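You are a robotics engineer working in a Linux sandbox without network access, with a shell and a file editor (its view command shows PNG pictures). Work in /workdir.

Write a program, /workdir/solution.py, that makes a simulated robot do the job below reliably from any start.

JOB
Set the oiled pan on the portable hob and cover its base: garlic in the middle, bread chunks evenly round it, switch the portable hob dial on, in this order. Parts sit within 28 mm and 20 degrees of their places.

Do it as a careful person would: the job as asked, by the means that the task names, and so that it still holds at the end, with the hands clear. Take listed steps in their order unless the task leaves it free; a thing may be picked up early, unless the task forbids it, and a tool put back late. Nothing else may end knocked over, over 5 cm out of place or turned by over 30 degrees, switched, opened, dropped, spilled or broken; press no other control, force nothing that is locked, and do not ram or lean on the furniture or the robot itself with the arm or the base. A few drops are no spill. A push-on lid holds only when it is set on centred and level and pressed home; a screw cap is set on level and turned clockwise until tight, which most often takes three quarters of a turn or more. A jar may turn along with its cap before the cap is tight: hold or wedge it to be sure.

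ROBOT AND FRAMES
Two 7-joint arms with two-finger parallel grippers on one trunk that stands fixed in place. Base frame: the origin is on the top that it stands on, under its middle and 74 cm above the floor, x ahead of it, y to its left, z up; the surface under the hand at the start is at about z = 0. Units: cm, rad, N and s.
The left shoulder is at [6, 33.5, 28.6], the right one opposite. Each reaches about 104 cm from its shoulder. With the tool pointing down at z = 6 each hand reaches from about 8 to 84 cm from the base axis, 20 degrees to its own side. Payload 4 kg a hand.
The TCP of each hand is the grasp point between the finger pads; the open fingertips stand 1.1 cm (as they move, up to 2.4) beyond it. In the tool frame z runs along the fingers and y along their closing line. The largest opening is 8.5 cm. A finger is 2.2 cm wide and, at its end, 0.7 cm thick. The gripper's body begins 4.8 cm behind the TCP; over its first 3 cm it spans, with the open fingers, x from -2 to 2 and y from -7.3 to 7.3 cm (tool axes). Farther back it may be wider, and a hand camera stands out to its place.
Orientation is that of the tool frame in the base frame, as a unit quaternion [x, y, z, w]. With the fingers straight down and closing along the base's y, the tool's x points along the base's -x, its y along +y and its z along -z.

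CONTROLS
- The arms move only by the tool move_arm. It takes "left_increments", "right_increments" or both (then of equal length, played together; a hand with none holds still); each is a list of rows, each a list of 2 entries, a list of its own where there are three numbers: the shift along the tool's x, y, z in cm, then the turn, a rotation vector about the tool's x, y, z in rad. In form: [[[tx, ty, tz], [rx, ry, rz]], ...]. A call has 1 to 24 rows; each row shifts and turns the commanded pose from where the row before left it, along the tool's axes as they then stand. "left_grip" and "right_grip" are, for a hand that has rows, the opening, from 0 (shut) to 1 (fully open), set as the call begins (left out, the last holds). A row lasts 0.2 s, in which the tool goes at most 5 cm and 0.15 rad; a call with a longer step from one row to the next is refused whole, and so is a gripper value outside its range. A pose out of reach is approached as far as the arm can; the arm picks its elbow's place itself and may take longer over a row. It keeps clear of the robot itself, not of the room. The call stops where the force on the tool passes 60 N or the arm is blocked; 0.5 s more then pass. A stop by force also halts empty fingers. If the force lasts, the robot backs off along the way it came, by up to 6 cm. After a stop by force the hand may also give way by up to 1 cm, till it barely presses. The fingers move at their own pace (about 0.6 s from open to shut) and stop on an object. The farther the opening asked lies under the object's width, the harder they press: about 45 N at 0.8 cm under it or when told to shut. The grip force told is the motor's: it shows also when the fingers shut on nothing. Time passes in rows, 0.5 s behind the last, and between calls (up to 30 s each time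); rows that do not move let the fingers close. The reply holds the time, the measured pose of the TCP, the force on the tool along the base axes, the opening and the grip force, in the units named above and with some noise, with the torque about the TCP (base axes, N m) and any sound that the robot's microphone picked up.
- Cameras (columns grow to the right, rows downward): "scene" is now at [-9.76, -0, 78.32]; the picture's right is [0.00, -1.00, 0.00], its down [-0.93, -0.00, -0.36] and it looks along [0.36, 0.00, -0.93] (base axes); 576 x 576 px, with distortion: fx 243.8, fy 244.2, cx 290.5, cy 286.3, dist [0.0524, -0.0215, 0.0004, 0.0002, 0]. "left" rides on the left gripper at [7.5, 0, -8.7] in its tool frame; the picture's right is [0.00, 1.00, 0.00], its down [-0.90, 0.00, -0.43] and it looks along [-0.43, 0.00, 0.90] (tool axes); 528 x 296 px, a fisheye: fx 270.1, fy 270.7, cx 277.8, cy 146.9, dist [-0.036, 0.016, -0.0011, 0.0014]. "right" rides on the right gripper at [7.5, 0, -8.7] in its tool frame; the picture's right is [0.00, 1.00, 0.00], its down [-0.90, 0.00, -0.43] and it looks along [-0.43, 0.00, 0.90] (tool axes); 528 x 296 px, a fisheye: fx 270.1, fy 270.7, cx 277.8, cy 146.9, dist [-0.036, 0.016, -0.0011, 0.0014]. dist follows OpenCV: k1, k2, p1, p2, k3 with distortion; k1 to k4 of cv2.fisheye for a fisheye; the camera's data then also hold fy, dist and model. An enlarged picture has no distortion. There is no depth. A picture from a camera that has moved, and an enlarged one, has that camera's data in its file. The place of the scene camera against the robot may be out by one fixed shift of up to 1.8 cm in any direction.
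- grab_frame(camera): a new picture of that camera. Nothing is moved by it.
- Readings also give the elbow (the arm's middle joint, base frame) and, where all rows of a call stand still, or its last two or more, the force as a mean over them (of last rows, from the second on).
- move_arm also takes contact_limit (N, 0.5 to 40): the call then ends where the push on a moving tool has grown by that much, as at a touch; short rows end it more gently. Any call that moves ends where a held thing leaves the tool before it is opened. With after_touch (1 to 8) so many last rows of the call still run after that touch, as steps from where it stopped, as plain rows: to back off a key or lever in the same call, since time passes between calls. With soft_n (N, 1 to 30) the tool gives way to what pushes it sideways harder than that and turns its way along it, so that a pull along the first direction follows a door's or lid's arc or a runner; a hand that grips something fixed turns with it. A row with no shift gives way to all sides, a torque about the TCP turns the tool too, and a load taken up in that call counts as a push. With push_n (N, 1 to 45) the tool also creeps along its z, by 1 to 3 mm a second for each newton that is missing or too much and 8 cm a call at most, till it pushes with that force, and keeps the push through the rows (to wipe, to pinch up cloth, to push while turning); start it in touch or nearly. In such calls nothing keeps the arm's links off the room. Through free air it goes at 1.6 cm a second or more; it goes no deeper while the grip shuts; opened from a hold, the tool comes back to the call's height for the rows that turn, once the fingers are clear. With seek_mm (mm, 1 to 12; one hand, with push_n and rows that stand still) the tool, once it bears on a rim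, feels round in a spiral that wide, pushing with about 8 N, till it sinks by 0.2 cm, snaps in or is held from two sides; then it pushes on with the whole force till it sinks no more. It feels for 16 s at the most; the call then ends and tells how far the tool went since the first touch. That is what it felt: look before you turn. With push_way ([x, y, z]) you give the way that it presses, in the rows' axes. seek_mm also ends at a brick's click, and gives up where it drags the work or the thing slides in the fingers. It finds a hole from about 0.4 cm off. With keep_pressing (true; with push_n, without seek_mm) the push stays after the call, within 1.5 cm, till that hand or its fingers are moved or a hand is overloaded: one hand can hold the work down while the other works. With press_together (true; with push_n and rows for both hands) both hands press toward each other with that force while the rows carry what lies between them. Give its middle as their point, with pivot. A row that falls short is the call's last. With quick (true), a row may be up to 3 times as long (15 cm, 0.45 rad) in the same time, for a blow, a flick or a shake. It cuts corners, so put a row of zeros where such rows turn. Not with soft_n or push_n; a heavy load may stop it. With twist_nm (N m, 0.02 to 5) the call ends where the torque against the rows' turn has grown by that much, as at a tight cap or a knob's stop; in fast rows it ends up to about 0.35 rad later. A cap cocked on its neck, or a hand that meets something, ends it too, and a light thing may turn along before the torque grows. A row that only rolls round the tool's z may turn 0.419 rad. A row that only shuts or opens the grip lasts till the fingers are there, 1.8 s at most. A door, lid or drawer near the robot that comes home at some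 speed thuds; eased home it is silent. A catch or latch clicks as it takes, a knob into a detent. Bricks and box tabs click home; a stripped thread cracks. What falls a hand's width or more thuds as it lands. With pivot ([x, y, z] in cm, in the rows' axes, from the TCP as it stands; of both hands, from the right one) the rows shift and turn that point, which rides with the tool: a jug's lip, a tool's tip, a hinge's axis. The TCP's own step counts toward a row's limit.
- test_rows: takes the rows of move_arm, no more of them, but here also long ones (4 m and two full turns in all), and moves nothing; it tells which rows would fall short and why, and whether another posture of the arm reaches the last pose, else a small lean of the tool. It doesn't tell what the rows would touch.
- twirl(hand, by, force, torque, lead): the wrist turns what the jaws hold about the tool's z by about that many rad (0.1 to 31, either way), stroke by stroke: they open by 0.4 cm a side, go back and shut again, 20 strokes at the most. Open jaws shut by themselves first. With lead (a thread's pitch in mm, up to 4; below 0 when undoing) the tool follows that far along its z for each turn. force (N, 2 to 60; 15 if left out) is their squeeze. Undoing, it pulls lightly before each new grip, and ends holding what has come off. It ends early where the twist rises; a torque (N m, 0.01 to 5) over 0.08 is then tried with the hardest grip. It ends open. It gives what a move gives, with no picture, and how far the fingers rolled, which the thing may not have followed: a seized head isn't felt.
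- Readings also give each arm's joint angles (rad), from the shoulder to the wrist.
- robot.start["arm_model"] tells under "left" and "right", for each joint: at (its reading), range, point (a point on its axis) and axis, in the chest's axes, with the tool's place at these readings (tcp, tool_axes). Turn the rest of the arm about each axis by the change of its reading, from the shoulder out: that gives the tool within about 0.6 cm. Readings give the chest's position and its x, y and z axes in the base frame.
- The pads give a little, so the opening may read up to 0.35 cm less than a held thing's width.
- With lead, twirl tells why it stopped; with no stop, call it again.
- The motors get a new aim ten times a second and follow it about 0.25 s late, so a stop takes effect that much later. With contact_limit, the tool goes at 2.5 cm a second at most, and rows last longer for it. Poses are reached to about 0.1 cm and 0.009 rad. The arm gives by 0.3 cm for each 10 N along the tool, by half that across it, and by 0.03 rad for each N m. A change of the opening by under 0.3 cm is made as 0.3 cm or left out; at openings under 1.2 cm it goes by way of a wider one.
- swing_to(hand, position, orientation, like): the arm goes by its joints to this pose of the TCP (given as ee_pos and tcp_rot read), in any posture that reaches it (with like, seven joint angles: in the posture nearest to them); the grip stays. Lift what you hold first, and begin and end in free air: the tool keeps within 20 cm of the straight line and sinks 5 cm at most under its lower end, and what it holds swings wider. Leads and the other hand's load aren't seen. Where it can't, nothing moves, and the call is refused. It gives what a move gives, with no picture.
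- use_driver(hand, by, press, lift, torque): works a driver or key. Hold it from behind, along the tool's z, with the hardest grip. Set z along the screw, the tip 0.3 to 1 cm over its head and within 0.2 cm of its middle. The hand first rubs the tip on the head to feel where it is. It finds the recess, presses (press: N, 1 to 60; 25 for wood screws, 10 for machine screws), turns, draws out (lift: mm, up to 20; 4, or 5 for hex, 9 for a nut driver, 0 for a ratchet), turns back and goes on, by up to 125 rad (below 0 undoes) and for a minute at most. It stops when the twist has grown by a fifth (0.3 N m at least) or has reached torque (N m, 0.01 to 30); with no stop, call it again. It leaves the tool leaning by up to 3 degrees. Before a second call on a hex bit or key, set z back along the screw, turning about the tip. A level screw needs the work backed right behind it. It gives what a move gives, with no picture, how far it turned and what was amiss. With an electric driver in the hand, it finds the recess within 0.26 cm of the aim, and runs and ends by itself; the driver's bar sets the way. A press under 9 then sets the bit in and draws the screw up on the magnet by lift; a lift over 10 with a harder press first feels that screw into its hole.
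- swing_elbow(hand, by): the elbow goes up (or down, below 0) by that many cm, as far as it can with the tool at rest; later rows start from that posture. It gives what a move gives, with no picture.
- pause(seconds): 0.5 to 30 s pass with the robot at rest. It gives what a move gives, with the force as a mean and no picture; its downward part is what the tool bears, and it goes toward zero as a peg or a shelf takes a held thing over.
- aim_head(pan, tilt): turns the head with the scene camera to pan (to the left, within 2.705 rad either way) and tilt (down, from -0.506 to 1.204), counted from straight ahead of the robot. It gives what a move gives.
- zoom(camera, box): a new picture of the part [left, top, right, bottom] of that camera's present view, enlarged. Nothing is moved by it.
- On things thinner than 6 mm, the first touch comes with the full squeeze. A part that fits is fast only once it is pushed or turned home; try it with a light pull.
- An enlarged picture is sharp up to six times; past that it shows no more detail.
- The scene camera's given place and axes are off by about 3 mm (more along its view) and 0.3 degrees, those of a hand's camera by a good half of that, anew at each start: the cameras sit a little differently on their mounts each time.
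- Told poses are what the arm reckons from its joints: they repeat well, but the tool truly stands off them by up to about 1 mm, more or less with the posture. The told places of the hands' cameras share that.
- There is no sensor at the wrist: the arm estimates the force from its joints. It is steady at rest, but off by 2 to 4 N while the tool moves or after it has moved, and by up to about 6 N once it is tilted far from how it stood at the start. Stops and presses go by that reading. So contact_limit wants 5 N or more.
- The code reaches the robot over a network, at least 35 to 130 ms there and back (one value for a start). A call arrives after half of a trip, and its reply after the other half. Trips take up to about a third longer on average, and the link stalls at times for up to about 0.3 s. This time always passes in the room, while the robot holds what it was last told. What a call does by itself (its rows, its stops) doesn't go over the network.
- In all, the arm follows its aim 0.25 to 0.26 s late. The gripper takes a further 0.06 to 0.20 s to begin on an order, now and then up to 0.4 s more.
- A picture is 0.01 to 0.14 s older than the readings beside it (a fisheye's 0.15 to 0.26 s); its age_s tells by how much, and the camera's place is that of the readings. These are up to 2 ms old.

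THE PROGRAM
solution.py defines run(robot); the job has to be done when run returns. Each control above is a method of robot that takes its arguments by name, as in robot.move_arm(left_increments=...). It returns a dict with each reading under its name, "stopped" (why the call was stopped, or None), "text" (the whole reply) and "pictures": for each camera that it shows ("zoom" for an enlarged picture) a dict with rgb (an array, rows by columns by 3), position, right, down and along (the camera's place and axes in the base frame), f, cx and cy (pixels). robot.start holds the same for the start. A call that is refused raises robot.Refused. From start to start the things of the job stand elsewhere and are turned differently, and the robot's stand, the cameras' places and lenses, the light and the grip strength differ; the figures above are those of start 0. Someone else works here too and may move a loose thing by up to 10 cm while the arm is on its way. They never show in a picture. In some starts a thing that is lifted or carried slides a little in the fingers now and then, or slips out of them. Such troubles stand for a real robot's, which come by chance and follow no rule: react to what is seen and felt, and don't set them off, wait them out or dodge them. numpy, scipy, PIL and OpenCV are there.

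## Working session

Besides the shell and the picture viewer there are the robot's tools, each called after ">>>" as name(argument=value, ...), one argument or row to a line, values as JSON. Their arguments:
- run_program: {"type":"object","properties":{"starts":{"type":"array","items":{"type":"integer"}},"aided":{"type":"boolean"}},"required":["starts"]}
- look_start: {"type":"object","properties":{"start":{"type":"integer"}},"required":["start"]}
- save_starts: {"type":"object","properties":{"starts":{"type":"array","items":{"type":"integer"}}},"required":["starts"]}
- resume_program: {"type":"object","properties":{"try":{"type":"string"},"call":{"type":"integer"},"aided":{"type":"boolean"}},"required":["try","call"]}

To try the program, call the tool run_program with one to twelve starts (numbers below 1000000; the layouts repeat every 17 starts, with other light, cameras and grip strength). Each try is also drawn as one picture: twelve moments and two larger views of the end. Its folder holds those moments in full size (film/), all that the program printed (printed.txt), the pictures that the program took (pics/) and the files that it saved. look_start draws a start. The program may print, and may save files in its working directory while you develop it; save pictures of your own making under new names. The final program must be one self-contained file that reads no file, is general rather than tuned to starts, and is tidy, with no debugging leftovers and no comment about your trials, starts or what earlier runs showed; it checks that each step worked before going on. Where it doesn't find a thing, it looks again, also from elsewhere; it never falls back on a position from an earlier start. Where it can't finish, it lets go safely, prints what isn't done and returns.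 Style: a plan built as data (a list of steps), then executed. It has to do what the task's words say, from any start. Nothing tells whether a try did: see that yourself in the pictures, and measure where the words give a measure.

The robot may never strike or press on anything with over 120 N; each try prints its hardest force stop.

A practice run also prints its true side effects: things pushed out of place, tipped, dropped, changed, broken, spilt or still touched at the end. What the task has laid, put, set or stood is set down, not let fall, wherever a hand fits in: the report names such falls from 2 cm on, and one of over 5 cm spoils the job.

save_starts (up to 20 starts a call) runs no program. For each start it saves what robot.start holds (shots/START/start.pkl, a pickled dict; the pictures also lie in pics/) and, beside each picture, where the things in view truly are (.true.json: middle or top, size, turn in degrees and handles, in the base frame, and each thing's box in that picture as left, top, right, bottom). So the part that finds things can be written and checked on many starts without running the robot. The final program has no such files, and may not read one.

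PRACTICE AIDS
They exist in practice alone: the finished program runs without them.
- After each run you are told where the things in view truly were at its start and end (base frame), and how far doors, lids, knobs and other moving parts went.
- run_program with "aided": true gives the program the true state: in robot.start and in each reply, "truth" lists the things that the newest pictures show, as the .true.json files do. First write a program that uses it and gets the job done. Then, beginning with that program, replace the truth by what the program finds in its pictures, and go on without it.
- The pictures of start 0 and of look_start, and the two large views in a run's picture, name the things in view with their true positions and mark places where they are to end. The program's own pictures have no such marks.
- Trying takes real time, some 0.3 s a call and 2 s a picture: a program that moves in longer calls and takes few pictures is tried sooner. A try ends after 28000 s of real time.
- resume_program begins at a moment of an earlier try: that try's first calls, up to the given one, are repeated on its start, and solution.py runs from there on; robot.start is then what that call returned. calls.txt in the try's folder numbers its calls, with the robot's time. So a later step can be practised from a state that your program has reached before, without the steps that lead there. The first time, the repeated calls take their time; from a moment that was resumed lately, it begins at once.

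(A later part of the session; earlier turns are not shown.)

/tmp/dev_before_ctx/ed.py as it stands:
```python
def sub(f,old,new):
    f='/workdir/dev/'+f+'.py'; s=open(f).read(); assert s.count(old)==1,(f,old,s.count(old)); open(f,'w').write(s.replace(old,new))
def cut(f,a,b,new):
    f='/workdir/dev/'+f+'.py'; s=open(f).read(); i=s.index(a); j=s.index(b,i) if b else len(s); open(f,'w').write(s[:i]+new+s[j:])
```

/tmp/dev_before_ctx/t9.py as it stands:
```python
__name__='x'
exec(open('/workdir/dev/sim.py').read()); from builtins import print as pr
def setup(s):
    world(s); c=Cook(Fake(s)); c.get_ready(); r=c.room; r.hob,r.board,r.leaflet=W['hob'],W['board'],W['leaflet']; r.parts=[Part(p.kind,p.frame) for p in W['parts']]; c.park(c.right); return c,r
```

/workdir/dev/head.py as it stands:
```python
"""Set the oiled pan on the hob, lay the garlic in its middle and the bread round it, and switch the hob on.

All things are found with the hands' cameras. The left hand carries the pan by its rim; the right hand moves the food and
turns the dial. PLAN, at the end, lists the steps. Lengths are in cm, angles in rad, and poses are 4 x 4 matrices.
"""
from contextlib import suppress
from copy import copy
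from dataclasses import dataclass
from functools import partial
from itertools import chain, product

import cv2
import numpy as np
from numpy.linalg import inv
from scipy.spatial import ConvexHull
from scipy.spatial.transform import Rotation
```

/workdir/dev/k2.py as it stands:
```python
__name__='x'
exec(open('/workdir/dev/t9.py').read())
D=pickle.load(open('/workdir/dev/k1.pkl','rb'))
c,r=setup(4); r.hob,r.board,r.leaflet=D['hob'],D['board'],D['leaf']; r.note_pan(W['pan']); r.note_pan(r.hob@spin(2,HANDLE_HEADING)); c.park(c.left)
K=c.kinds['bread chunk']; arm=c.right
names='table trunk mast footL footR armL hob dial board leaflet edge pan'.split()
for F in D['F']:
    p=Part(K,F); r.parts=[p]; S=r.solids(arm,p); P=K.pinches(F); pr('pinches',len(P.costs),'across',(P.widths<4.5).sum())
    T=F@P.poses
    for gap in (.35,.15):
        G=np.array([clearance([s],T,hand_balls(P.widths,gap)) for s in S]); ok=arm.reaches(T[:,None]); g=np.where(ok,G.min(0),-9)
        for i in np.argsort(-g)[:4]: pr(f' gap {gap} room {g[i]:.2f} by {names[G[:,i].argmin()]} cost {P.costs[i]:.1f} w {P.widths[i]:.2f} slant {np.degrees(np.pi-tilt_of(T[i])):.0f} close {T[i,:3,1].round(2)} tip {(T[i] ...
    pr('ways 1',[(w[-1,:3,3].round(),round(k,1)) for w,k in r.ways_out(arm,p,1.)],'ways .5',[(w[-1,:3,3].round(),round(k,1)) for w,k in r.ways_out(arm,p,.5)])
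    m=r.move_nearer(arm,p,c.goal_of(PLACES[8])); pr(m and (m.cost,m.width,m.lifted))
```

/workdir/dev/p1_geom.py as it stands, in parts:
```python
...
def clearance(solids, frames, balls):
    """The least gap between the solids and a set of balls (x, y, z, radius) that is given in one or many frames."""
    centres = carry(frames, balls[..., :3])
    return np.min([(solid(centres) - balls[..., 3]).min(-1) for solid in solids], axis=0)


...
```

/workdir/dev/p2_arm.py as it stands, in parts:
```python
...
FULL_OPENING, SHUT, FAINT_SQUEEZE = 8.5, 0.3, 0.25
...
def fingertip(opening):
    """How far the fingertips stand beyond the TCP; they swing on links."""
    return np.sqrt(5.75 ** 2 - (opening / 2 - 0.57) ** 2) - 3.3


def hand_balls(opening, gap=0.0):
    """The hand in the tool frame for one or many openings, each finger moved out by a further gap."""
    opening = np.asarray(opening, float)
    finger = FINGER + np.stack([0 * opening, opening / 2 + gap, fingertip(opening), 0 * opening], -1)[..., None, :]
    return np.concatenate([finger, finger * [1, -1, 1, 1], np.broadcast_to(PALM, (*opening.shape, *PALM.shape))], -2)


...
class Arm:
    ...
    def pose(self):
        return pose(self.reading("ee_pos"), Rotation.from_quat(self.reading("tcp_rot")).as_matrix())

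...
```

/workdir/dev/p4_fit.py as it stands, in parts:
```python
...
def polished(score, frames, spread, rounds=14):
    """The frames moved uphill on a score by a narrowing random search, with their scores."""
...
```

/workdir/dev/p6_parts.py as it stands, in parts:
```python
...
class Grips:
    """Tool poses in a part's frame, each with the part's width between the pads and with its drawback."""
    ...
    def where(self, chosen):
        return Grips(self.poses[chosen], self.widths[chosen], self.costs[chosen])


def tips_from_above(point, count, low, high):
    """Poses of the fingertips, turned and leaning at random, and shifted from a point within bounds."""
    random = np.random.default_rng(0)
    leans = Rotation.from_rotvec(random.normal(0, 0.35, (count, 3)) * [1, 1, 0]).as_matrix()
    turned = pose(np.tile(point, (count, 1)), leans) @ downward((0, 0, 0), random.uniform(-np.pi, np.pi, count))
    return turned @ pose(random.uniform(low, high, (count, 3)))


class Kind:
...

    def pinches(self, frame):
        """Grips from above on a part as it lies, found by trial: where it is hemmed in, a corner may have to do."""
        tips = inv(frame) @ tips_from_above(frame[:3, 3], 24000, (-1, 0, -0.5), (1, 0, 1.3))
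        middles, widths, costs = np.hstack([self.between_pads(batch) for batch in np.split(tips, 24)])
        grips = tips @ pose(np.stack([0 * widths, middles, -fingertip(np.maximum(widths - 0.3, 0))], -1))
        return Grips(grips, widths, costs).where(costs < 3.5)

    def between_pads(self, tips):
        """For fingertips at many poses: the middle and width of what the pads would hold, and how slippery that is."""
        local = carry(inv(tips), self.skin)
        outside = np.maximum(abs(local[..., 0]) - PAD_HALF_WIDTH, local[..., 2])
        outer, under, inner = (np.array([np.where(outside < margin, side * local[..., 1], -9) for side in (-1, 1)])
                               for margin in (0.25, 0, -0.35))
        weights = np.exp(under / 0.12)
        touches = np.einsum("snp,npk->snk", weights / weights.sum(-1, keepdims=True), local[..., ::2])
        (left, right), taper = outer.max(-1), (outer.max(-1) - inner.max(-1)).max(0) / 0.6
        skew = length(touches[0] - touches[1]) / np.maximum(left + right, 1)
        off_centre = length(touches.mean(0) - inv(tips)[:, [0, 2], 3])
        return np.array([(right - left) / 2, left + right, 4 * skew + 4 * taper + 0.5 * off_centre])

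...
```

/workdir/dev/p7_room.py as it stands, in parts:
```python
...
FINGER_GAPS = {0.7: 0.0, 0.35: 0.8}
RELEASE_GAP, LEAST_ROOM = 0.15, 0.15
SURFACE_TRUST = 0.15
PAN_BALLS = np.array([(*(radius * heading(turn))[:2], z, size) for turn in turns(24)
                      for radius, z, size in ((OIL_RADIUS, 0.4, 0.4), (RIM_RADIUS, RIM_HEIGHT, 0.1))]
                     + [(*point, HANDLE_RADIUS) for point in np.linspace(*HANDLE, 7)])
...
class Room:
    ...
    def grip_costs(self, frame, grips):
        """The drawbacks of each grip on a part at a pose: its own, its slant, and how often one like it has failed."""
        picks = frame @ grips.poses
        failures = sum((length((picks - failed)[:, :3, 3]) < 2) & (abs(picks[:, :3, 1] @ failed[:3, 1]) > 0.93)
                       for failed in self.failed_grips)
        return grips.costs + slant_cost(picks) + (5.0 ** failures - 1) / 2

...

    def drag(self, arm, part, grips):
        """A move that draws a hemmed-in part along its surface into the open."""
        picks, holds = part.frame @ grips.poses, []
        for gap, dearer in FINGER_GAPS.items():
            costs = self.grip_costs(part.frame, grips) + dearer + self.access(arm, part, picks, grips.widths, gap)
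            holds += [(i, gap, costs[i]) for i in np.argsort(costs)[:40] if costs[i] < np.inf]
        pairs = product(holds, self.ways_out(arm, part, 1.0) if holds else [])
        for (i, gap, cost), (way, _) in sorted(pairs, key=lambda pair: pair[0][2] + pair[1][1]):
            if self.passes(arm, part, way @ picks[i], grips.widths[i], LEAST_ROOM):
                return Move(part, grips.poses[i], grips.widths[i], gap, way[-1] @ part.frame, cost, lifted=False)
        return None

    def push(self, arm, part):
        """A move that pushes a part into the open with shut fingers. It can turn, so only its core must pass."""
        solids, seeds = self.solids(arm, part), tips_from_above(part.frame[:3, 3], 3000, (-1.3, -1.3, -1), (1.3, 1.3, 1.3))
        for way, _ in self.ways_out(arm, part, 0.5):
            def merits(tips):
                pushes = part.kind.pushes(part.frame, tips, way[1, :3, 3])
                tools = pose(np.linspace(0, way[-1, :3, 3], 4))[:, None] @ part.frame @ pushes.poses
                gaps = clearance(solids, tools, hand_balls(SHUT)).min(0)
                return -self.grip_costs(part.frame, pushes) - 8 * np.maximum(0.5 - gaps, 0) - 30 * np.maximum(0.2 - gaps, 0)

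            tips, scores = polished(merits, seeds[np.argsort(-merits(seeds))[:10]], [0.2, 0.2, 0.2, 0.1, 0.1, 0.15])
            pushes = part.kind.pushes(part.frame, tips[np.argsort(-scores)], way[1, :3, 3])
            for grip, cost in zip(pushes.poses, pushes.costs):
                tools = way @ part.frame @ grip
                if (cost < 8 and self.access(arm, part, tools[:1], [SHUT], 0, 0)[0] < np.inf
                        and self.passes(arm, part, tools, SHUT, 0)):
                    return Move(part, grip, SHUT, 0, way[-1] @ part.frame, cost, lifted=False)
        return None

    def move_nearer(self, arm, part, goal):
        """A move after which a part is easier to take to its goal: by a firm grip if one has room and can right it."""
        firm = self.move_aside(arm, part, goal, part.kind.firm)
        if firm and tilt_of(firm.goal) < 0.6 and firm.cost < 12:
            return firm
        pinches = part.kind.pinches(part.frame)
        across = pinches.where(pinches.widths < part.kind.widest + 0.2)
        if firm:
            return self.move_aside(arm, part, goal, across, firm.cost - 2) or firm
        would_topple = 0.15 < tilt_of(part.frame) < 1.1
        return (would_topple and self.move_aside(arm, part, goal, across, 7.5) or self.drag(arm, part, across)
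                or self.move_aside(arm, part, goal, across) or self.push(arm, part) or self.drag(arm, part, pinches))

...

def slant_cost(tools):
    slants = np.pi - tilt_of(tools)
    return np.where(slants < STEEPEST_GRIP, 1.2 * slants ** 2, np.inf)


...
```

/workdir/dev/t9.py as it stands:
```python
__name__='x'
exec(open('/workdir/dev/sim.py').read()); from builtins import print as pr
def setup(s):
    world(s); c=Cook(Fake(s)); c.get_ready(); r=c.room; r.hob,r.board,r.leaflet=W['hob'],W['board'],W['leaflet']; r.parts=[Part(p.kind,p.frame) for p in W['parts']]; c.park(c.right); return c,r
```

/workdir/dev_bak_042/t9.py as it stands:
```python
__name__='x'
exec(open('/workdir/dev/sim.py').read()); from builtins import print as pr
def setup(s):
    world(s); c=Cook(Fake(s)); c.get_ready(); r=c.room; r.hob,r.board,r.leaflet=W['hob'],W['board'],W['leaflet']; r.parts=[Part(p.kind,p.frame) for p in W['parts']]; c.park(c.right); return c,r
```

```bash
cd /workdir && cp -r dev /tmp/dev_tmp_copy 2>/dev/null; mkdir -p dev_bak_056 && cp dev/head.py dev/p0_sizes.py dev/p3_shapes.py dev/p1_geom.py dev/p2_arm.py dev/p4_fit.py dev/p5_scene.py dev/p6_parts.py dev/p7_room.py dev/p8_job.py dev_bak_056/ && rm -rf /tmp/dev_tmp_copy; cat dev/ed.py; cat dev/sim.py; cat dev/p2_arm.py
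```

```text
def sub(f,old,new):
    f='/workdir/dev/'+f+'.py'; s=open(f).read(); assert s.count(old)==1,(f,old,s.count(old)); open(f,'w').write(s.replace(old,new))
def cut(f,a,b,new):
    f='/workdir/dev/'+f+'.py'; s=open(f).read(); i=s.index(a); j=s.index(b,i) if b else len(s); open(f,'w').write(s[:i]+new+s[j:])
"""Offline planning test: ideal robot, perception from truth.  python dev/sim.py [-v] [-jSEED] starts"""
exec(open('/workdir/dev/lib2.py').read())
import time,traceback
RUN={int(d.split('start')[1]):d for d in glob.glob('/workdir/runs/01[12]_start*')}
truth=lambda s:pickle.load(open(RUN[s]+'/truth.pkl','rb'))
TL={(it['s'],it['i']):it['O'] for it in pickle.load(open('/workdir/dev/state3.pkl','rb'))[2] if it['O'][2,2]<.99}
W={}; OUT=[]
_kinds={Clove:Clove(),Chunk:Chunk()}; _Cl,_Ch=Clove,Chunk
Clove=lambda:_kinds[_Cl]; Chunk=lambda:_kinds[_Ch]; Chunk.name=_Ch.name; Clove.name=_Cl.name
class Fake:
    class Refused(Exception): pass
    def __init__(s,n):
        s.start=pickle.load(open(f'/workdir/shots/{n}/start.pkl','rb')); s.state=dict(s.start); s.arms={a:Arm(s,a) for a in('left','right')}; s.t=0; s.n=0
        s.pose={a:s.arms[a].pose for a in s.arms}; s.ready=set()
    def out(s):
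        for a,T in s.pose.items():
            A=s.arms[a]; s.state[a+'_ee_pos']=T[:3,3].tolist(); s.state[a+'_tcp_rot']=Rotation.from_matrix(T[:3,:3]).as_quat().tolist(); q=A.angles(T)
            s.state[a+'_elbow']=(pose(A.shoulder)@spin(2,q[0])@spin(1,q[1])@pose(A.upper*UP))[:3,3].tolist(); s.state[a+'_joint angles']=A.posture(T)
        s.state['stopped']=None; s.n+=1; return dict(s.state)
    def move_arm(s,**k):
        for a in s.arms:
            for sh,tu in k.get(a+'_increments',[]):
                if length(np.array(sh))>5 or length(np.array(tu))>.15: raise s.Refused(f'row too long {sh} {tu}')
                s.pose[a]=s.pose[a]@pose(sh,Rotation.from_rotvec(tu).as_matrix()); s.t+=.2
                q=s.arms[a].angles(s.pose[a]); L=s.arms[a].limits
                if a in s.ready and (abs(q)>L).any(): OUT.append(f'LIMIT {a} {q.round(2)}')
            if a+'_grip' in k:
                w=k[a+'_grip']*8.5; s.state[a+'_width']=max(w,.35); s.state[a+'_grasp_force']=4 if w<W.get('w',0) else 0
        s.t+=.5; return s.out()
    def swing_to(s,hand,position,orientation,like): s.pose[hand]=pose(position,Rotation.from_quat(orientation).as_matrix()); s.ready.add(hand); return s.out()
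    def grab_frame(s,camera):
        C=s.pose[camera]@s.arms[camera].mount; s.t+=.1; W['pics']=W.get('pics',0)+1
        return {'pictures':dict.fromkeys((camera,'zoom'),dict(s.start['pictures'][camera],position=C[:3,3],right=C[:3,0],down=C[:3,1],along=C[:3,2]))}
    def zoom(s,camera,box): return s.grab_frame(camera)
def noisy(F,p=.08,a=.03): return pose([*W['rng'].normal(0,p,2),0])@F@spin(2,W['rng'].normal(0,a))
table_tone=lambda v:np.zeros(3)+v[0].eye*0
find_hob=lambda v:W['hob']; find_board=lambda v,w:W['board']; find_leaflet=lambda v:W['leaflet']
find_dial=lambda p,n:upright(n,W['dial'])
find_oil=lambda v,w,n,r:(raised(W['pan'],PAN_FLOOR),1)
find_pan=lambda v,w,n,r:noisy(W['pan'],.1,.02) if length(W['pan'][:2,3]-n[:2])<5 else None
def near(p): return min(W['parts'],key=lambda q:length((q.frame-p.frame)[:3,3]))
Cook.parts_in=lambda c,t,k,n:[(Part(k,noisy(p.frame)),1.3) for p in W['parts'] if p.kind is k]
def _ex(c,part):
    pics=[]
    for _ in range(4 if tilt_of(part.frame)>.1 else 2):
        c.travel(c.right,c.room.next_view(c.right,part,CLOSE_UP,pics)); pics.append(c.right.look())
    part.frame=noisy(near(part).frame)
Cook.examine=_ex
def _gl(c,p): p.frame=noisy(near(p).frame); return True
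Cook.glance=_gl
Cook.holds=lambda c:True
_pick,_put,_low,_sw=Cook.pick,Cook.put,Cook.lower_pan,Cook.switch_on
def pick(c,m):
    W['w']=m.width; W['held']=near(m.part); sl=lambda T:f'{np.degrees(np.pi-tilt_of(T@m.grip)):.0f}'
    d=c.room.in_pan(m.goal[:3,3]); OUT.append((f'{m.cost:.1f}' if m.cost<3 else f'{m.cost:.1f}/w{m.width:.1f}/s{sl(m.part.frame)},{sl(m.goal)}') if d and m.lifted else f'{"ASIDE" if m.lifted else ("DRAG" if m.width>SHUT else "PUSH")+str((m.goal-m.part.frame)[:2,3].round())}({m.part.frame[:2,3].round().astype(int)} t{np.degrees(tilt_of(m.part.frame)):.0f}>{np.degrees(tilt_of(m.goal)):.0f} c{m.cost:.1f} w{m.width:.1f} s{sl(m.part.frame)},{sl(m.goal)})')
    _pick(c,m)
def put(c,goal):
    p=W['held']; _put(c,goal); W['w']=0
    land(c,p,goal)
def settle(r,p,F,rng):
    S=[lambda q:q[...,2],block(r.hob,*HOB_CORNERS),column(r.dial,DIAL_RADIUS,r.dial[2]),block(r.board,(-12,-12,-1.6),(12,12,0)),pan_solid(W['pan'])]+[o.kind.solid(o.frame) for o in W['parts'] if o is not p and length((o.frame-F)[:2,3])<7]
    pts=np.pad(p.kind.skin[::3] if len(p.kind.corners)>50 else p.kind.skin[:400],[(0,0),(0,1)]); com=p.kind.corners.mean(0)*0+p.com if hasattr(p,'com') else np.zeros(3)
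    for k in range(260):
        sc=.15 if k<180 else .04
        C=np.concatenate([F[None],jittered(F[None],rng.normal(size=(1,24,6))*sc*np.array([.7,.7,1,.5,.5,.2]))[0]])
        F=C[np.argmin(C[:,2,3]+4*np.maximum(-clearance(S,C,pts),0)+.25*length((C-F)[:,:2,3]))]
    return F
def land(c,p,goal):
    if tilt_of(goal)>.5: p.frame=settle(c.room,p,goal,W['rng'])
    if tilt_of(goal)<=.5 or tilt_of(p.frame)<.3: p.frame=noisy(upright(goal[:3,3]*[1,1,0]+(c.room.levels_at(goal[:3,3])[0]+p.kind.stand)*UP,yaw_of(goal)),.12,.05)
_sh=Cook.shove
def shove(c,m):
    p=W['held']; _sh(c,m); W['w']=0; land(c,p,m.goal)
Cook.shove=shove
def low(c,g): OUT.append(f'pan side {np.degrees(np.arctan2(g[1,3],g[0,3])):.0f}'); _low(c,g); W['pan']=noisy(c.room.pan,.2,.02)
Cook.pick,Cook.put,Cook.lower_pan=pick,put,low
_fo=Arm.follow
def fo(a,p,**k):
    _fo(a,p,**k)
    if 'twist_nm' in k: W['dial']=DIAL_ON
Arm.follow=fo
_ro=Arm.route
def ro(a,*x,**k):
    try: return _ro(a,*x,**k)
    except Trouble:
        W['fail']=(a,a.pose,x); OUT.append('ROUTE '+'>'.join(f.name for f in traceback.extract_stack()[-5:-2])); raise
Arm.route=ro
def print(*a):
    OUT.append('!'+str(a[0])[:70]); e=sys.exc_info()[1]
    if e is not None and not isinstance(e,Trouble): OUT.append(traceback.format_exc()[-500:])
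def world(s,seed=0):
    T={t['name']:t for t in truth(s)}; W.clear(); W['rng']=np.random.default_rng(seed*100+s); W['dial']=-DIAL_ON
    W['hob']=pose(np.array(T['portable hob dial']['centre'])*[1,1,0]+[15.2,6.7,5.2])
    P=T['oiled pan']; hd=np.radians(P['yaw']-90); W['pan']=upright((P['centre']-6.4*heading(hd))*[1,1,0],hd)
    B=T['bread board']; W['board']=upright(np.add(B['centre'],[0,0,.8]),np.radians(B['yaw'])); F=T['leaflet']; fy=np.radians(F['yaw']+90)
    W['leaflet']=upright((F['centre']-9.65*heading(fy))*[1,1,0],fy)@spin(1,LEAFLET_LEAN); K={k.name:k for k in _kinds.values()}
    W['parts']=[Part(K[t['name']],TL.get((s,i),upright(t['centre'],np.radians(t['yaw']))@spin(0,np.radians(t['tilt'])))) for i,t in enumerate(truth(s)) if t['name'] in K]
def go(s,seed=0):
    world(s,seed); OUT.clear(); r=Fake(s); t=time.time()
    try: run(r)
    except Exception: OUT.append(traceback.format_exc()[-600:])
    o=[x for i,x in enumerate(OUT) if x not in OUT[max(i-2,0):i] or x[0].isdigit()]
    sys.stdout.write(f'{s}: cpu {time.time()-t:.0f} t {r.t:.0f} | '+' | '.join(o).replace('!Done: the pan is on the hob with its base covered, and the hob is on.','OK')+'\n'); sys.stdout.flush()
if __name__=='__main__':
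    seed=next((int(a[2:]) for a in sys.argv if a[:2]=='-j'),0)
    for s in [int(a) for a in sys.argv[1:] if a[0]!='-']: go(s,seed)


# ------------------------------------------------------------------ the arms

FULL_OPENING, SHUT, FAINT_SQUEEZE = 8.5, 0.3, 0.25
PAD_HALF_WIDTH, PAD_THICKNESS, PAD_LENGTH = 1.1, 0.75, 3.75
JOINT_RESERVES, LEAST_BENDS = np.array([0.3, 0.3, 0.05, 0.9, 0.1, 0.2]), np.array([0.3, 0.45])
OPEN_SPACE, BULGES, CLIMB = np.array([48, 0, 0]), (0, 4, 9, 15), 1.5
STILL = [[0, 0, 0], [0, 0, 0]]

# The hand as balls (x, y, z, radius): a finger, counted from its pad's face and tip, and the rest in the tool frame.
PAD = np.array([(x, y, -up, 0) for x in (-PAD_HALF_WIDTH, 0, PAD_HALF_WIDTH) for y in (0, PAD_THICKNESS)
                for up in np.linspace(0, 0.75 * PAD_LENGTH, 4)])
BACK = np.array([(side * (0.73 + 0.62 * share), 1.4 + 1.95 * share, -0.65 - 4.2 * share, 0)
                 for side in (-1, 0, 1) for share in np.linspace(0, 1, 7)])
LINK = np.array([(x, y, z, 0) for x in (-1.95, 1.95) for y, z in ((-0.3, -5.4), (1.0, -4.6), (2.3, -4.5))]
                + [(0, 2.0, -6.0, 1.5)])
FINGER = np.vstack([PAD, BACK, LINK])
FLANK = np.array([(0, 5.3, -5.5, 1.6), (0, 5.7, -7.6, 1.6), (0, 2.0, -6.8, 2.1), (5.0, 2.5, -16, 3.3)])
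PALM = np.vstack([FLANK, FLANK * [1, -1, 1, 1], (0, 0, -6.8, 2.1), (-4.3, 0, -10.5, 2.7), (8.2, 0, -10, 2.7),
                  (0, 0, -12, 4.2), (0, 0, -16, 4.2), (0, 0, -21, 4.8), (0, 0, -26, 4.8), (0, 0, -31, 5.5)])


def fingertip(opening):
    """How far the fingertips stand beyond the TCP; they swing on links."""
    return np.sqrt(5.75 ** 2 - (opening / 2 - 0.57) ** 2) - 3.3


def hand_balls(opening, gap=0.0):
    """The hand in the tool frame for one or many openings, each finger moved out by a further gap."""
    opening = np.asarray(opening, float)
    finger = FINGER + np.stack([0 * opening, opening / 2 + gap, fingertip(opening), 0 * opening], -1)[..., None, :]
    return np.concatenate([finger, finger * [1, -1, 1, 1], np.broadcast_to(PALM, (*opening.shape, *PALM.shape))], -2)


def eased(count):
    """Shares of a way, for rows that start and end gently."""
    pace = np.minimum(1, np.minimum(np.arange(count) + 1, count - np.arange(count)) / 2.5)
    return np.cumsum(pace) / pace.sum()


def line(start, goal, step=2.5, turn_step=0.12):
    far, turn = apart(start, goal)
    return [between(start, goal, share) for share in eased(int(max(far / step, turn / turn_step)) + 2)]


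def straight(start, goal):
    """A line between two poses, or no rows at all if they are as good as the same."""
    return line(start, goal) if apart(start, goal)[0] > 0.05 else []


class Arm:
    """One arm: its reach with the elbow upright, its moves, its fingers and its camera."""

    def __init__(self, robot, side):
        self.robot, self.side, self.reply = robot, side, robot.start
        model = robot.start["arm_model"][side]
        shoulder, elbow, wrist = (np.array(model["point"][i]) for i in (1, 3, 5))
        self.foot = np.add(robot.start["chest position"], model["point"][0])
        self.shoulder = np.array([*self.foot[:2], robot.start["chest position"][2] + shoulder[2]])
        self.upper, self.fore, self.hand = length(elbow - shoulder), length(wrist - elbow), length(model["tcp"] - wrist)
        self.sense = float(np.sign(model["axis"][0][2]))
        self.limits = np.array(model["range"])[[0, 1, 3, 4, 5, 6], 1]
        self.lens = Picture(robot.start["pictures"][side])
        self.mount = inv(self.pose) @ pose(self.lens.eye, self.lens.axes.T)
        self.lens_shift = np.zeros(3)

    def reading(self, name):
        return np.array(self.reply[f"{self.side}_{name}"], float)

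    @property
    def pose(self):
        return pose(self.reading("ee_pos"), Rotation.from_quat(self.reading("tcp_rot")).as_matrix())

    @property
    def opening(self):
        return float(self.reading("width"))

    def squeeze(self):
        """The grip force. One reading is noisy, so a faint one is taken twice more."""
        readings = [self.reading("grasp_force")]
        while 0.1 < max(readings) < 3 and len(readings) < 3:
            self.order([STILL])
            readings.append(self.reading("grasp_force"))
        return float(np.mean(readings))

    def solid(self):
        joints = [self.pose[:3, 3], backed(self.pose, self.hand)[:3, 3], self.reading("elbow"), self.shoulder]
        return lambda points: np.min([off_segment(points, a, b) - radius
                                      for a, b, radius in zip(joints, joints[1:], (10, 6, 6))], axis=0)

    def angles(self, tools):
        """The six angles that give tool poses with the elbow upright."""
        x, y, z = np.moveaxis(backed(tools, self.hand)[..., :3, 3] - self.shoulder, -1, 0)
        cosine = (x * x + y * y + z * z - self.upper ** 2 - self.fore ** 2) / (2 * self.upper * self.fore)
        bend = np.arccos(np.clip(cosine, -1, 1))
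        lean = np.arctan2(np.hypot(x, y), z) - np.arctan2(self.fore * np.sin(bend), self.upper + self.fore * np.cos(bend))
        swing = np.arctan2(y, x)
        rest = spin(1, -lean - bend) @ spin(2, -swing) @ tools
        return np.stack([swing, lean, bend, np.arctan2(rest[..., 1, 2], rest[..., 0, 2]), tilt_of(rest),
                         np.arctan2(-rest[..., 2, 1], rest[..., 2, 0])], -1)

    def tool_at(self, angles):
        swing, lean, bend, twist, nod, roll = np.moveaxis(angles, -1, 0)
        elbow = pose(self.shoulder) @ spin(2, swing) @ spin(1, lean) @ pose(self.upper * UP)
        wrist = elbow @ spin(1, bend) @ pose(self.fore * UP)
        return wrist @ spin(2, twist) @ spin(1, nod) @ spin(2, roll + np.pi) @ pose(self.hand * UP)

    def reaches(self, paths, reserve=1.0):
        """Whether the arm can pass along each path, a row of close poses, with its wrist before the trunk."""
        angles = self.angles(np.asarray(paths))
        return ((np.abs(angles) < self.limits - reserve * JOINT_RESERVES).all((-1, -2))
                & (np.sign(self.foot[1]) * angles[..., 0] > 0.2 * reserve - np.pi / 2).all(-1)
                & (angles[..., [2, 4]] > reserve * LEAST_BENDS).all((-1, -2))
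                & (np.abs(np.diff(angles, axis=-2)) < 2).all((-1, -2)))

    def arc(self, start, goal, bulge=0.0, step=3.5):
        """Poses from start to goal with all joints turning evenly, off their stops; it may bulge into open space."""
        first, last = self.angles(start), self.angles(goal)
        inward = (OPEN_SPACE - (start + goal)[:3, 3] / 2) * [1, 1, 0]

        def at(shares):
            shifts = np.outer(bulge * np.sin(np.pi * shares), inward / length(inward))
            return pose(shifts) @ self.tool_at(first + np.outer(shares, last - first))

        rough = at(np.linspace(0, 1, 11))
        far, turn = 10 * np.max([apart(a, b) for a, b in zip(rough, rough[1:])], axis=0)
        return [*at(eased(int(max(far / step, turn / 0.135)) + 3)[:-1]), goal]

    def low_ways(self, start, goal, free):
        """Paths that keep to the height of their lower end, and climb only where the poses there are not free."""
        levels = min(start[2, 3], goal[2, 3]) + np.arange(0, 16, 0.5)
        for bulge in BULGES:
            path = np.array([start, *self.arc(start, goal, bulge)])
            heights = levels[free(raised(path[:, None], levels - path[:, 2, 3:])).argmax(1)]
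            heights[[0, -1]], rows = (start[2, 3], goal[2, 3]), np.arange(len(path))
            path = raised(path, (heights - CLIMB * abs(rows[:, None] - rows)).max(1) - path[:, 2, 3])
            yield straight(start, path[0]) + list(path[1:]) + straight(path[-1], goal)

    def high_ways(self, start, goal):
        """Paths that rise at their start and come down on their goal, those that stray least first."""
        heights = 0, 3, 7, 12, 20, 28
        for up, down, bulge in sorted(product(heights, heights, BULGES), key=sum):
            first, last = raised(start, up), raised(goal, down)
            yield straight(start, first) + self.arc(first, last, bulge) + straight(last, goal)

    def route(self, goal, solids, balls, low):
        """A path to a pose that keeps the balls clear, a low one where so asked; only near its ends may it be tight."""
        ends = np.array([self.pose, goal])
        gaps = clearance(solids, ends, balls)

        def free(margin, tools):
            eased_off = gaps - 0.3 + 0.2 * length(tools[..., None, :3, 3] - ends[:, :3, 3])
            return clearance(solids, tools, balls) >= np.minimum(margin, eased_off.min(-1))

        for margin in (2.5, 1.2):
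            for path in chain(self.low_ways(*ends, partial(free, margin)) if low else (), self.high_ways(*ends)):
                if self.reaches(path, 0.4) and free(margin, np.array(path)).all():
                    return path
        raise Trouble(f"the {self.side} arm has no free way")

    def order(self, rows, **options):
        self.reply = self.robot.move_arm(**{f"{self.side}_increments": rows}, **options)

    def follow(self, path, slack=0.6, **options):
        """Move through the poses and come to rest on the last. A stop counts as arriving if it is within the slack."""
        steps = [inv(a) @ b for a, b in zip([self.pose] + path, path)]
        rows = [[step[:3, 3].tolist(), Rotation.from_matrix(step[:3, :3]).as_rotvec().tolist()] for step in steps] + [STILL]
        for first in range(0, len(rows), 24):
            self.order(rows[first:first + 24], **options)
            if self.reply["stopped"]:
                break
        far, turn = apart(self.pose, path[-1])
        if max(far, 7 * turn) > slack:
            raise Trouble(f"the {self.side} arm ended {far:.1f} cm and {turn:.2f} rad short ({self.reply['stopped']})")

    def slide(self, goal, step=2.5, **options):
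        self.follow(line(self.pose, goal, step), **options)

    def posture(self, tool):
        """The seven joint angles that give a tool pose with the elbow upright."""
        swing, lean, bend, twist, nod, roll = self.angles(tool).tolist()
        return [self.sense * swing, lean, 0.0, bend, -self.sense * twist, nod, -self.sense * roll]

    @property
    def at_ease(self):
        """Whether the arm has the posture that its moves are planned for; it picks its own, and may turn its wrist over."""
        joints = self.reading("joint angles")
        return (joints[5] > 0 and abs(joints[2]) < 1 and abs(joints - self.posture(self.pose)).max() < 2
                and self.reaches(self.pose[None], 0.4))

    def swing(self, goal):
        """Go to a pose in free air by the joints, ending with the elbow upright."""
        self.reply = self.robot.swing_to(hand=self.side, position=goal[:3, 3].tolist(), like=self.posture(goal),
                                         orientation=Rotation.from_matrix(goal[:3, :3]).as_quat().tolist())

    def lift_elbow(self):
        """Bring the elbow upright again where it has drifted aside."""
        if abs(self.reading("joint angles")[2]) > 0.5:
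            self.reply = self.robot.swing_elbow(hand=self.side, by=30)

    def grip(self, opening):
        """Set the fingers and wait until they have come to rest."""
        order = {f"{self.side}_grip": float(np.clip(opening / FULL_OPENING, 0, 1))}
        self.order([STILL] * 3, **order)
        for _ in range(5):
            before = self.opening
            if abs(before - opening) < 0.1:
                break
            self.order([STILL] * 2, **order if abs(before - opening) > 0.4 else {})
            if abs(self.opening - before) < 0.05 and not self.reply["stopped"]:
                break

    def close_gently(self, width, force):
        """Close on a soft thing of about this width until it presses back with the force; tells whether it does.

        The fingers make no short moves, so each short step begins by opening them. Asked for much more than first touch,
        they overshoot and leave a dent."""
        opening = width + 0.05
        while opening > 0.6 * width:
            if self.opening < opening + 0.4:
                self.grip(opening + 0.55)
            self.grip(opening)
            felt = self.squeeze()
            if felt > force:
                return True
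            opening -= 0.05 if felt > FAINT_SQUEEZE else 0.08
        return False

    def taken(self, data):
        picture = Picture(data)
        picture.eye += self.pose[:3, :3] @ self.lens_shift
        return picture

    def look(self):
        return self.taken(self.robot.grab_frame(camera=self.side)["pictures"][self.side])

    def zoom(self, box):
        return self.taken(self.robot.zoom(camera=self.side, box=[int(round(edge)) for edge in box])["pictures"]["zoom"])

    def pixel_of(self, point):
        """Where a point given in the tool frame shows in this hand's camera."""
        return self.lens.pixels((inv(self.mount) @ [*point, 1])[:3] @ self.lens.axes + self.lens.eye)

    def look_wide(self):
        """The part of the view that lies above the open fingers."""
        picture = self.look()
        picture.rgb = picture.rgb[:int(self.pixel_of([PAD_HALF_WIDTH, 0, fingertip(FULL_OPENING)])[1]) - 8]
        return picture

    def look_sharp(self):
        """The middle of the wide view, enlarged."""
        middle, bottom = self.pixel_of([PAD_HALF_WIDTH, 0, fingertip(FULL_OPENING)])
        return self.zoom([middle - 0.47 * self.lens.focal[0], 0, middle + 0.47 * self.lens.focal[0], bottom - 8])

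    def look_closely(self, point, radius):
        """An enlarged picture of what lies within a radius of a point."""
        local = (inv(self.pose) @ [*point, 1])[:3]
        half, size = self.lens.focal[0] * radius / length(local - self.mount[:3, 3]), np.array(self.lens.rgb.shape[1::-1])
        middle = np.clip(self.pixel_of(local), half, size - half)
        return self.zoom([*np.maximum(middle - half, 0), *np.minimum(middle + half, size)])

    def aimed_at(self, point, distance, yaw=0.0, pitch=0.25):
        """The tool pose whose camera has the point at a distance, in the part of its view above the fingers."""
        tool = downward((0, 0, 0), yaw, pitch)
        camera = tool @ self.mount @ spin(0, 0.2) @ pose(distance * UP)
        return pose(point - camera[:3, 3]) @ tool
```

```bash
cd /workdir && time python dev/k2.py; nproc
```

```text
pinches 19161 across 13986
 gap 0.35 room 0.16 by leaflet cost 2.8 w 4.12 slant 5 close [0.71 0.7  0.08] tip [51.2 -6.8  2.2]
 gap 0.35 room 0.11 by board cost 3.0 w 4.21 slant 12 close [0.47 0.86 0.2 ] tip [51.9 -7.3  2.2]
 gap 0.35 room 0.09 by hob cost 2.1 w 4.33 slant 14 close [0.28 0.93 0.25] tip [52.4 -7.3  1.8]
 gap 0.35 room 0.08 by leaflet cost 2.7 w 4.19 slant 6 close [-0.73 -0.68  0.02] tip [51.1 -6.7  2.2]
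 gap 0.15 room 0.16 by leaflet cost 1.4 w 3.68 slant 18 close [-0.88 -0.44 -0.16] tip [51.3 -6.6  2.4]
 gap 0.15 room 0.14 by hob cost 3.0 w 4.21 slant 12 close [0.47 0.86 0.2 ] tip [51.9 -7.3  2.2]
 gap 0.15 room 0.13 by hob cost 2.1 w 4.16 slant 1 close [-0.75 -0.67 -0.01] tip [51.1 -6.6  2. ]
 gap 0.15 room 0.12 by leaflet cost 3.1 w 3.77 slant 17 close [-0.97 -0.15 -0.18] tip [51.6 -8.   2.4]
ways 1 [(array([ -2., -28.,   0.]), np.float64(16.2))] ways .5 [(array([ -2., -28.,   0.]), np.float64(16.2)), (array([-0., -9.,  0.]), np.float64(30.2))]
(np.float64(17.469646624778484), np.float64(4.121141261035298), True)
pinches 18968 across 14089
 gap 0.35 room 0.12 by hob cost 3.0 w 4.29 slant 14 close [0.28 0.93 0.25] tip [52.4 -7.2  1.8]
 gap 0.35 room 0.11 by leaflet cost 2.8 w 4.05 slant 5 close [0.71 0.7  0.08] tip [51.3 -6.7  2.2]
 gap 0.35 room 0.08 by hob cost 2.0 w 3.95 slant 19 close [0.42 0.86 0.28] tip [51.9 -7.3  2.2]
 gap 0.35 room 0.08 by board cost 2.2 w 3.20 slant 34 close [-0.2   0.85  0.48] tip [51.1 -7.7  1.8]
 gap 0.15 room 0.13 by hob cost 2.8 w 4.05 slant 5 close [0.71 0.7  0.08] tip [51.3 -6.7  2.2]
 gap 0.15 room 0.13 by hob cost 3.0 w 4.29 slant 14 close [0.28 0.93 0.25] tip [52.4 -7.2  1.8]
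 gap 0.15 room 0.12 by hob cost 2.7 w 4.16 slant 6 close [-0.73 -0.68  0.02] tip [51.2 -6.6  2.1]
 gap 0.15 room 0.11 by leaflet cost 2.5 w 4.13 slant 1 close [-0.75 -0.67 -0.01] tip [51.1 -6.5  2. ]
ways 1 [(array([ -2., -28.,   0.]), np.float64(16.9))] ways .5 [(array([ -2., -28.,   0.]), np.float64(16.9)), (array([ -0., -11.,   0.]), np.float64(30.4))]
(np.float64(15.960849928146885), np.float64(4.0900946542210335), True)
2
real	0m51.119s
user	0m48.712s
sys	0m4.968s
```

```bash
cd /workdir && python - <<'E'
exec(open('dev/ed.py').read())
cut('p6_parts','    def pinches(self, frame):','    def between_pads','''    def pinches(self, frame, tips):
        """Grips on a part as it lies, with the fingers closing from many poses of their tips."""
        tips = inv(frame) @ tips
        middles, widths, costs = np.hstack([self.between_pads(batch) for batch in np.array_split(tips, 24)])
        grips = tips @ pose(np.stack([0 * widths, middles, -fingertip(np.clip(widths - 0.3, 0, FULL_OPENING))], -1))
        return Grips(grips, widths, costs)

''')
sub('p7_room','''    def drag(self, arm, part, grips):''','''    def pinches(self, arm, part):
        """Grips from above on a part as it lies, found by trial: where it is hemmed in, a corner may have to do."""
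        solids, tips = self.solids(arm, part), tips_from_above(part.frame[:3, 3], 24000, (-1, 0, -0.5), (1, 0, 1.3))

        def merits(tips):
            grips = part.kind.pinches(part.frame, tips)
            gaps = clearance(solids, part.frame @ grips.poses, hand_balls(np.maximum(grips.widths, 0), min(FINGER_GAPS)))
            return -self.grip_costs(part.frame, grips) - tightness(gaps) - 9 * np.maximum(grips.costs - 3, 0)

        roomy, _ = polished(merits, tips[np.argsort(-merits(tips))[:30]], TIP_SPREAD)
        grips = part.kind.pinches(part.frame, np.vstack([tips, roomy]))
        return grips.where(grips.costs < 3.5)

    def drag(self, arm, part, grips):''')
sub('p7_room','''                return -self.grip_costs(part.frame, pushes) - 8 * np.maximum(0.5 - gaps, 0) - 30 * np.maximum(0.2 - gaps, 0)
''','''                return -self.grip_costs(part.frame, pushes) - tightness(gaps)
''')
sub('p7_room','[:10]], [0.2, 0.2, 0.2, 0.1, 0.1, 0.15])','[:10]], TIP_SPREAD)')
sub('p7_room','pinches = part.kind.pinches(part.frame)','pinches = self.pinches(arm, part)')
sub('p7_room','SURFACE_TRUST = 0.15\n','SURFACE_TRUST = 0.15\nTIP_SPREAD = 0.2, 0.2, 0.2, 0.1, 0.1, 0.15\n')
sub('p7_room','def slant_cost(tools):','''def tightness(gaps):
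    return 8 * np.maximum(0.5 - gaps, 0) + 30 * np.maximum(0.2 - gaps, 0)


def slant_cost(tools):''')
E
cat dev/lib2.py | head -20; sed -i 's/P=K.pinches(F)/t0=time.time(); P=r.pinches(arm,p); pr(time.time()-t0)/' dev/k2.py; time python dev/k2.py
```

```text
import pickle,glob,sys,os
src=''.join(open(f'/workdir/dev/{n}.py').read() for n in 'head p0_sizes p3_shapes p1_geom p2_arm p4_fit p5_scene p6_parts p7_room p8_job'.split())
exec(src)
sys.path.insert(0,'/workdir/dev')
from mont import mont
def show(ims,cols,size,out='/workdir/dev/v.png'):
    mont([np.ascontiguousarray(i[...,::-1]) if i.ndim==3 else np.dstack([i]*3) for i in ims],cols,size,out)
def lp(f):
    d=pickle.load(open(f,'rb'))
    if d['rgb'].ndim<3: d['rgb']=cv2.imdecode(d['rgb'],1)
    p=Picture(d); p.d=d
    if 'shift' in d: p.eye=p.eye+d['tool'][:3,:3]@d['shift']
    return p
def P(run,n): return lp(glob.glob(f'/workdir/runs/{run}*')[0]+f'/p{n:03d}.pkl')
def fr(F): return f"{F[:3,3].round(2).tolist()} y{np.degrees(yaw_of(F)):.0f} t{np.degrees(tilt_of(F)):.0f}"
10.785337448120117
pinches 19191 across 14016
 gap 0.35 room 0.42 by leaflet cost 3.0 w 3.61 slant 12 close [-0.89 -0.42 -0.2 ] tip [51.2 -6.5  2.5]
 gap 0.35 room 0.40 by leaflet cost 1.2 w 3.72 slant 12 close [-0.84 -0.52 -0.19] tip [51.2 -6.6  2.5]
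 gap 0.35 room 0.40 by leaflet cost 1.2 w 3.72 slant 12 close [-0.83 -0.52 -0.18] tip [51.2 -6.6  2.5]
 gap 0.35 room 0.37 by leaflet cost 1.2 w 3.71 slant 11 close [-0.83 -0.52 -0.18] tip [51.2 -6.6  2.5]
 gap 0.15 room 0.34 by board cost 2.2 w 3.18 slant 37 close [-0.18  0.81  0.56] tip [51.4 -7.8  2. ]
 gap 0.15 room 0.31 by hob cost 3.0 w 3.61 slant 12 close [-0.89 -0.42 -0.2 ] tip [51.2 -6.5  2.5]
 gap 0.15 room 0.28 by hob cost 1.9 w 3.95 slant 18 close [0.48 0.83 0.26] tip [51.9 -7.5  2.4]
 gap 0.15 room 0.25 by hob cost 1.7 w 3.83 slant 12 close [-0.75 -0.63 -0.2 ] tip [51.4 -7.   2.5]
ways 1 [(array([ -2., -28.,   0.]), np.float64(16.2))] ways .5 [(array([ -2., -28.,   0.]), np.float64(16.2)), (array([-0., -9.,  0.]), np.float64(30.2))]
(np.float64(4.231846406868165), np.float64(3.1846897607683475), False)
9.749315023422241
pinches 18998 across 14119
 gap 0.35 room 0.51 by board cost 2.5 w 3.33 slant 34 close [0.23 0.8  0.56] tip [52.4 -8.   2.4]
 gap 0.35 room 0.41 by leaflet cost 2.3 w 3.09 slant 34 close [-0.35  0.79  0.51] tip [51.  -7.9  1.9]
 gap 0.35 room 0.37 by leaflet cost 1.9 w 3.96 slant 27 close [0.27 0.85 0.46] tip [52.5 -7.5  1.9]
 gap 0.35 room 0.37 by leaflet cost 1.2 w 3.73 slant 11 close [-0.82 -0.55 -0.17] tip [51.2 -6.5  2.5]
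 gap 0.15 room 0.54 by board cost 2.5 w 3.33 slant 34 close [0.23 0.8  0.56] tip [52.4 -8.   2.4]
 gap 0.15 room 0.37 by leaflet cost 1.9 w 3.96 slant 27 close [0.27 0.85 0.46] tip [52.5 -7.5  1.9]
 gap 0.15 room 0.36 by leaflet cost 1.9 w 3.96 slant 27 close [0.28 0.85 0.45] tip [52.5 -7.5  1.9]
 gap 0.15 room 0.34 by board cost 2.3 w 3.09 slant 34 close [-0.35  0.79  0.51] tip [51.  -7.9  1.9]
ways 1 [(array([ -2., -28.,   0.]), np.float64(16.9))] ways .5 [(array([ -2., -28.,   0.]), np.float64(16.9)), (array([ -0., -11.,   0.]), np.float64(30.4))]
(np.float64(3.9345857359630494), np.float64(3.329734745145105), False)
real	1m13.383s
user	1m6.612s
sys	0m8.067s
```

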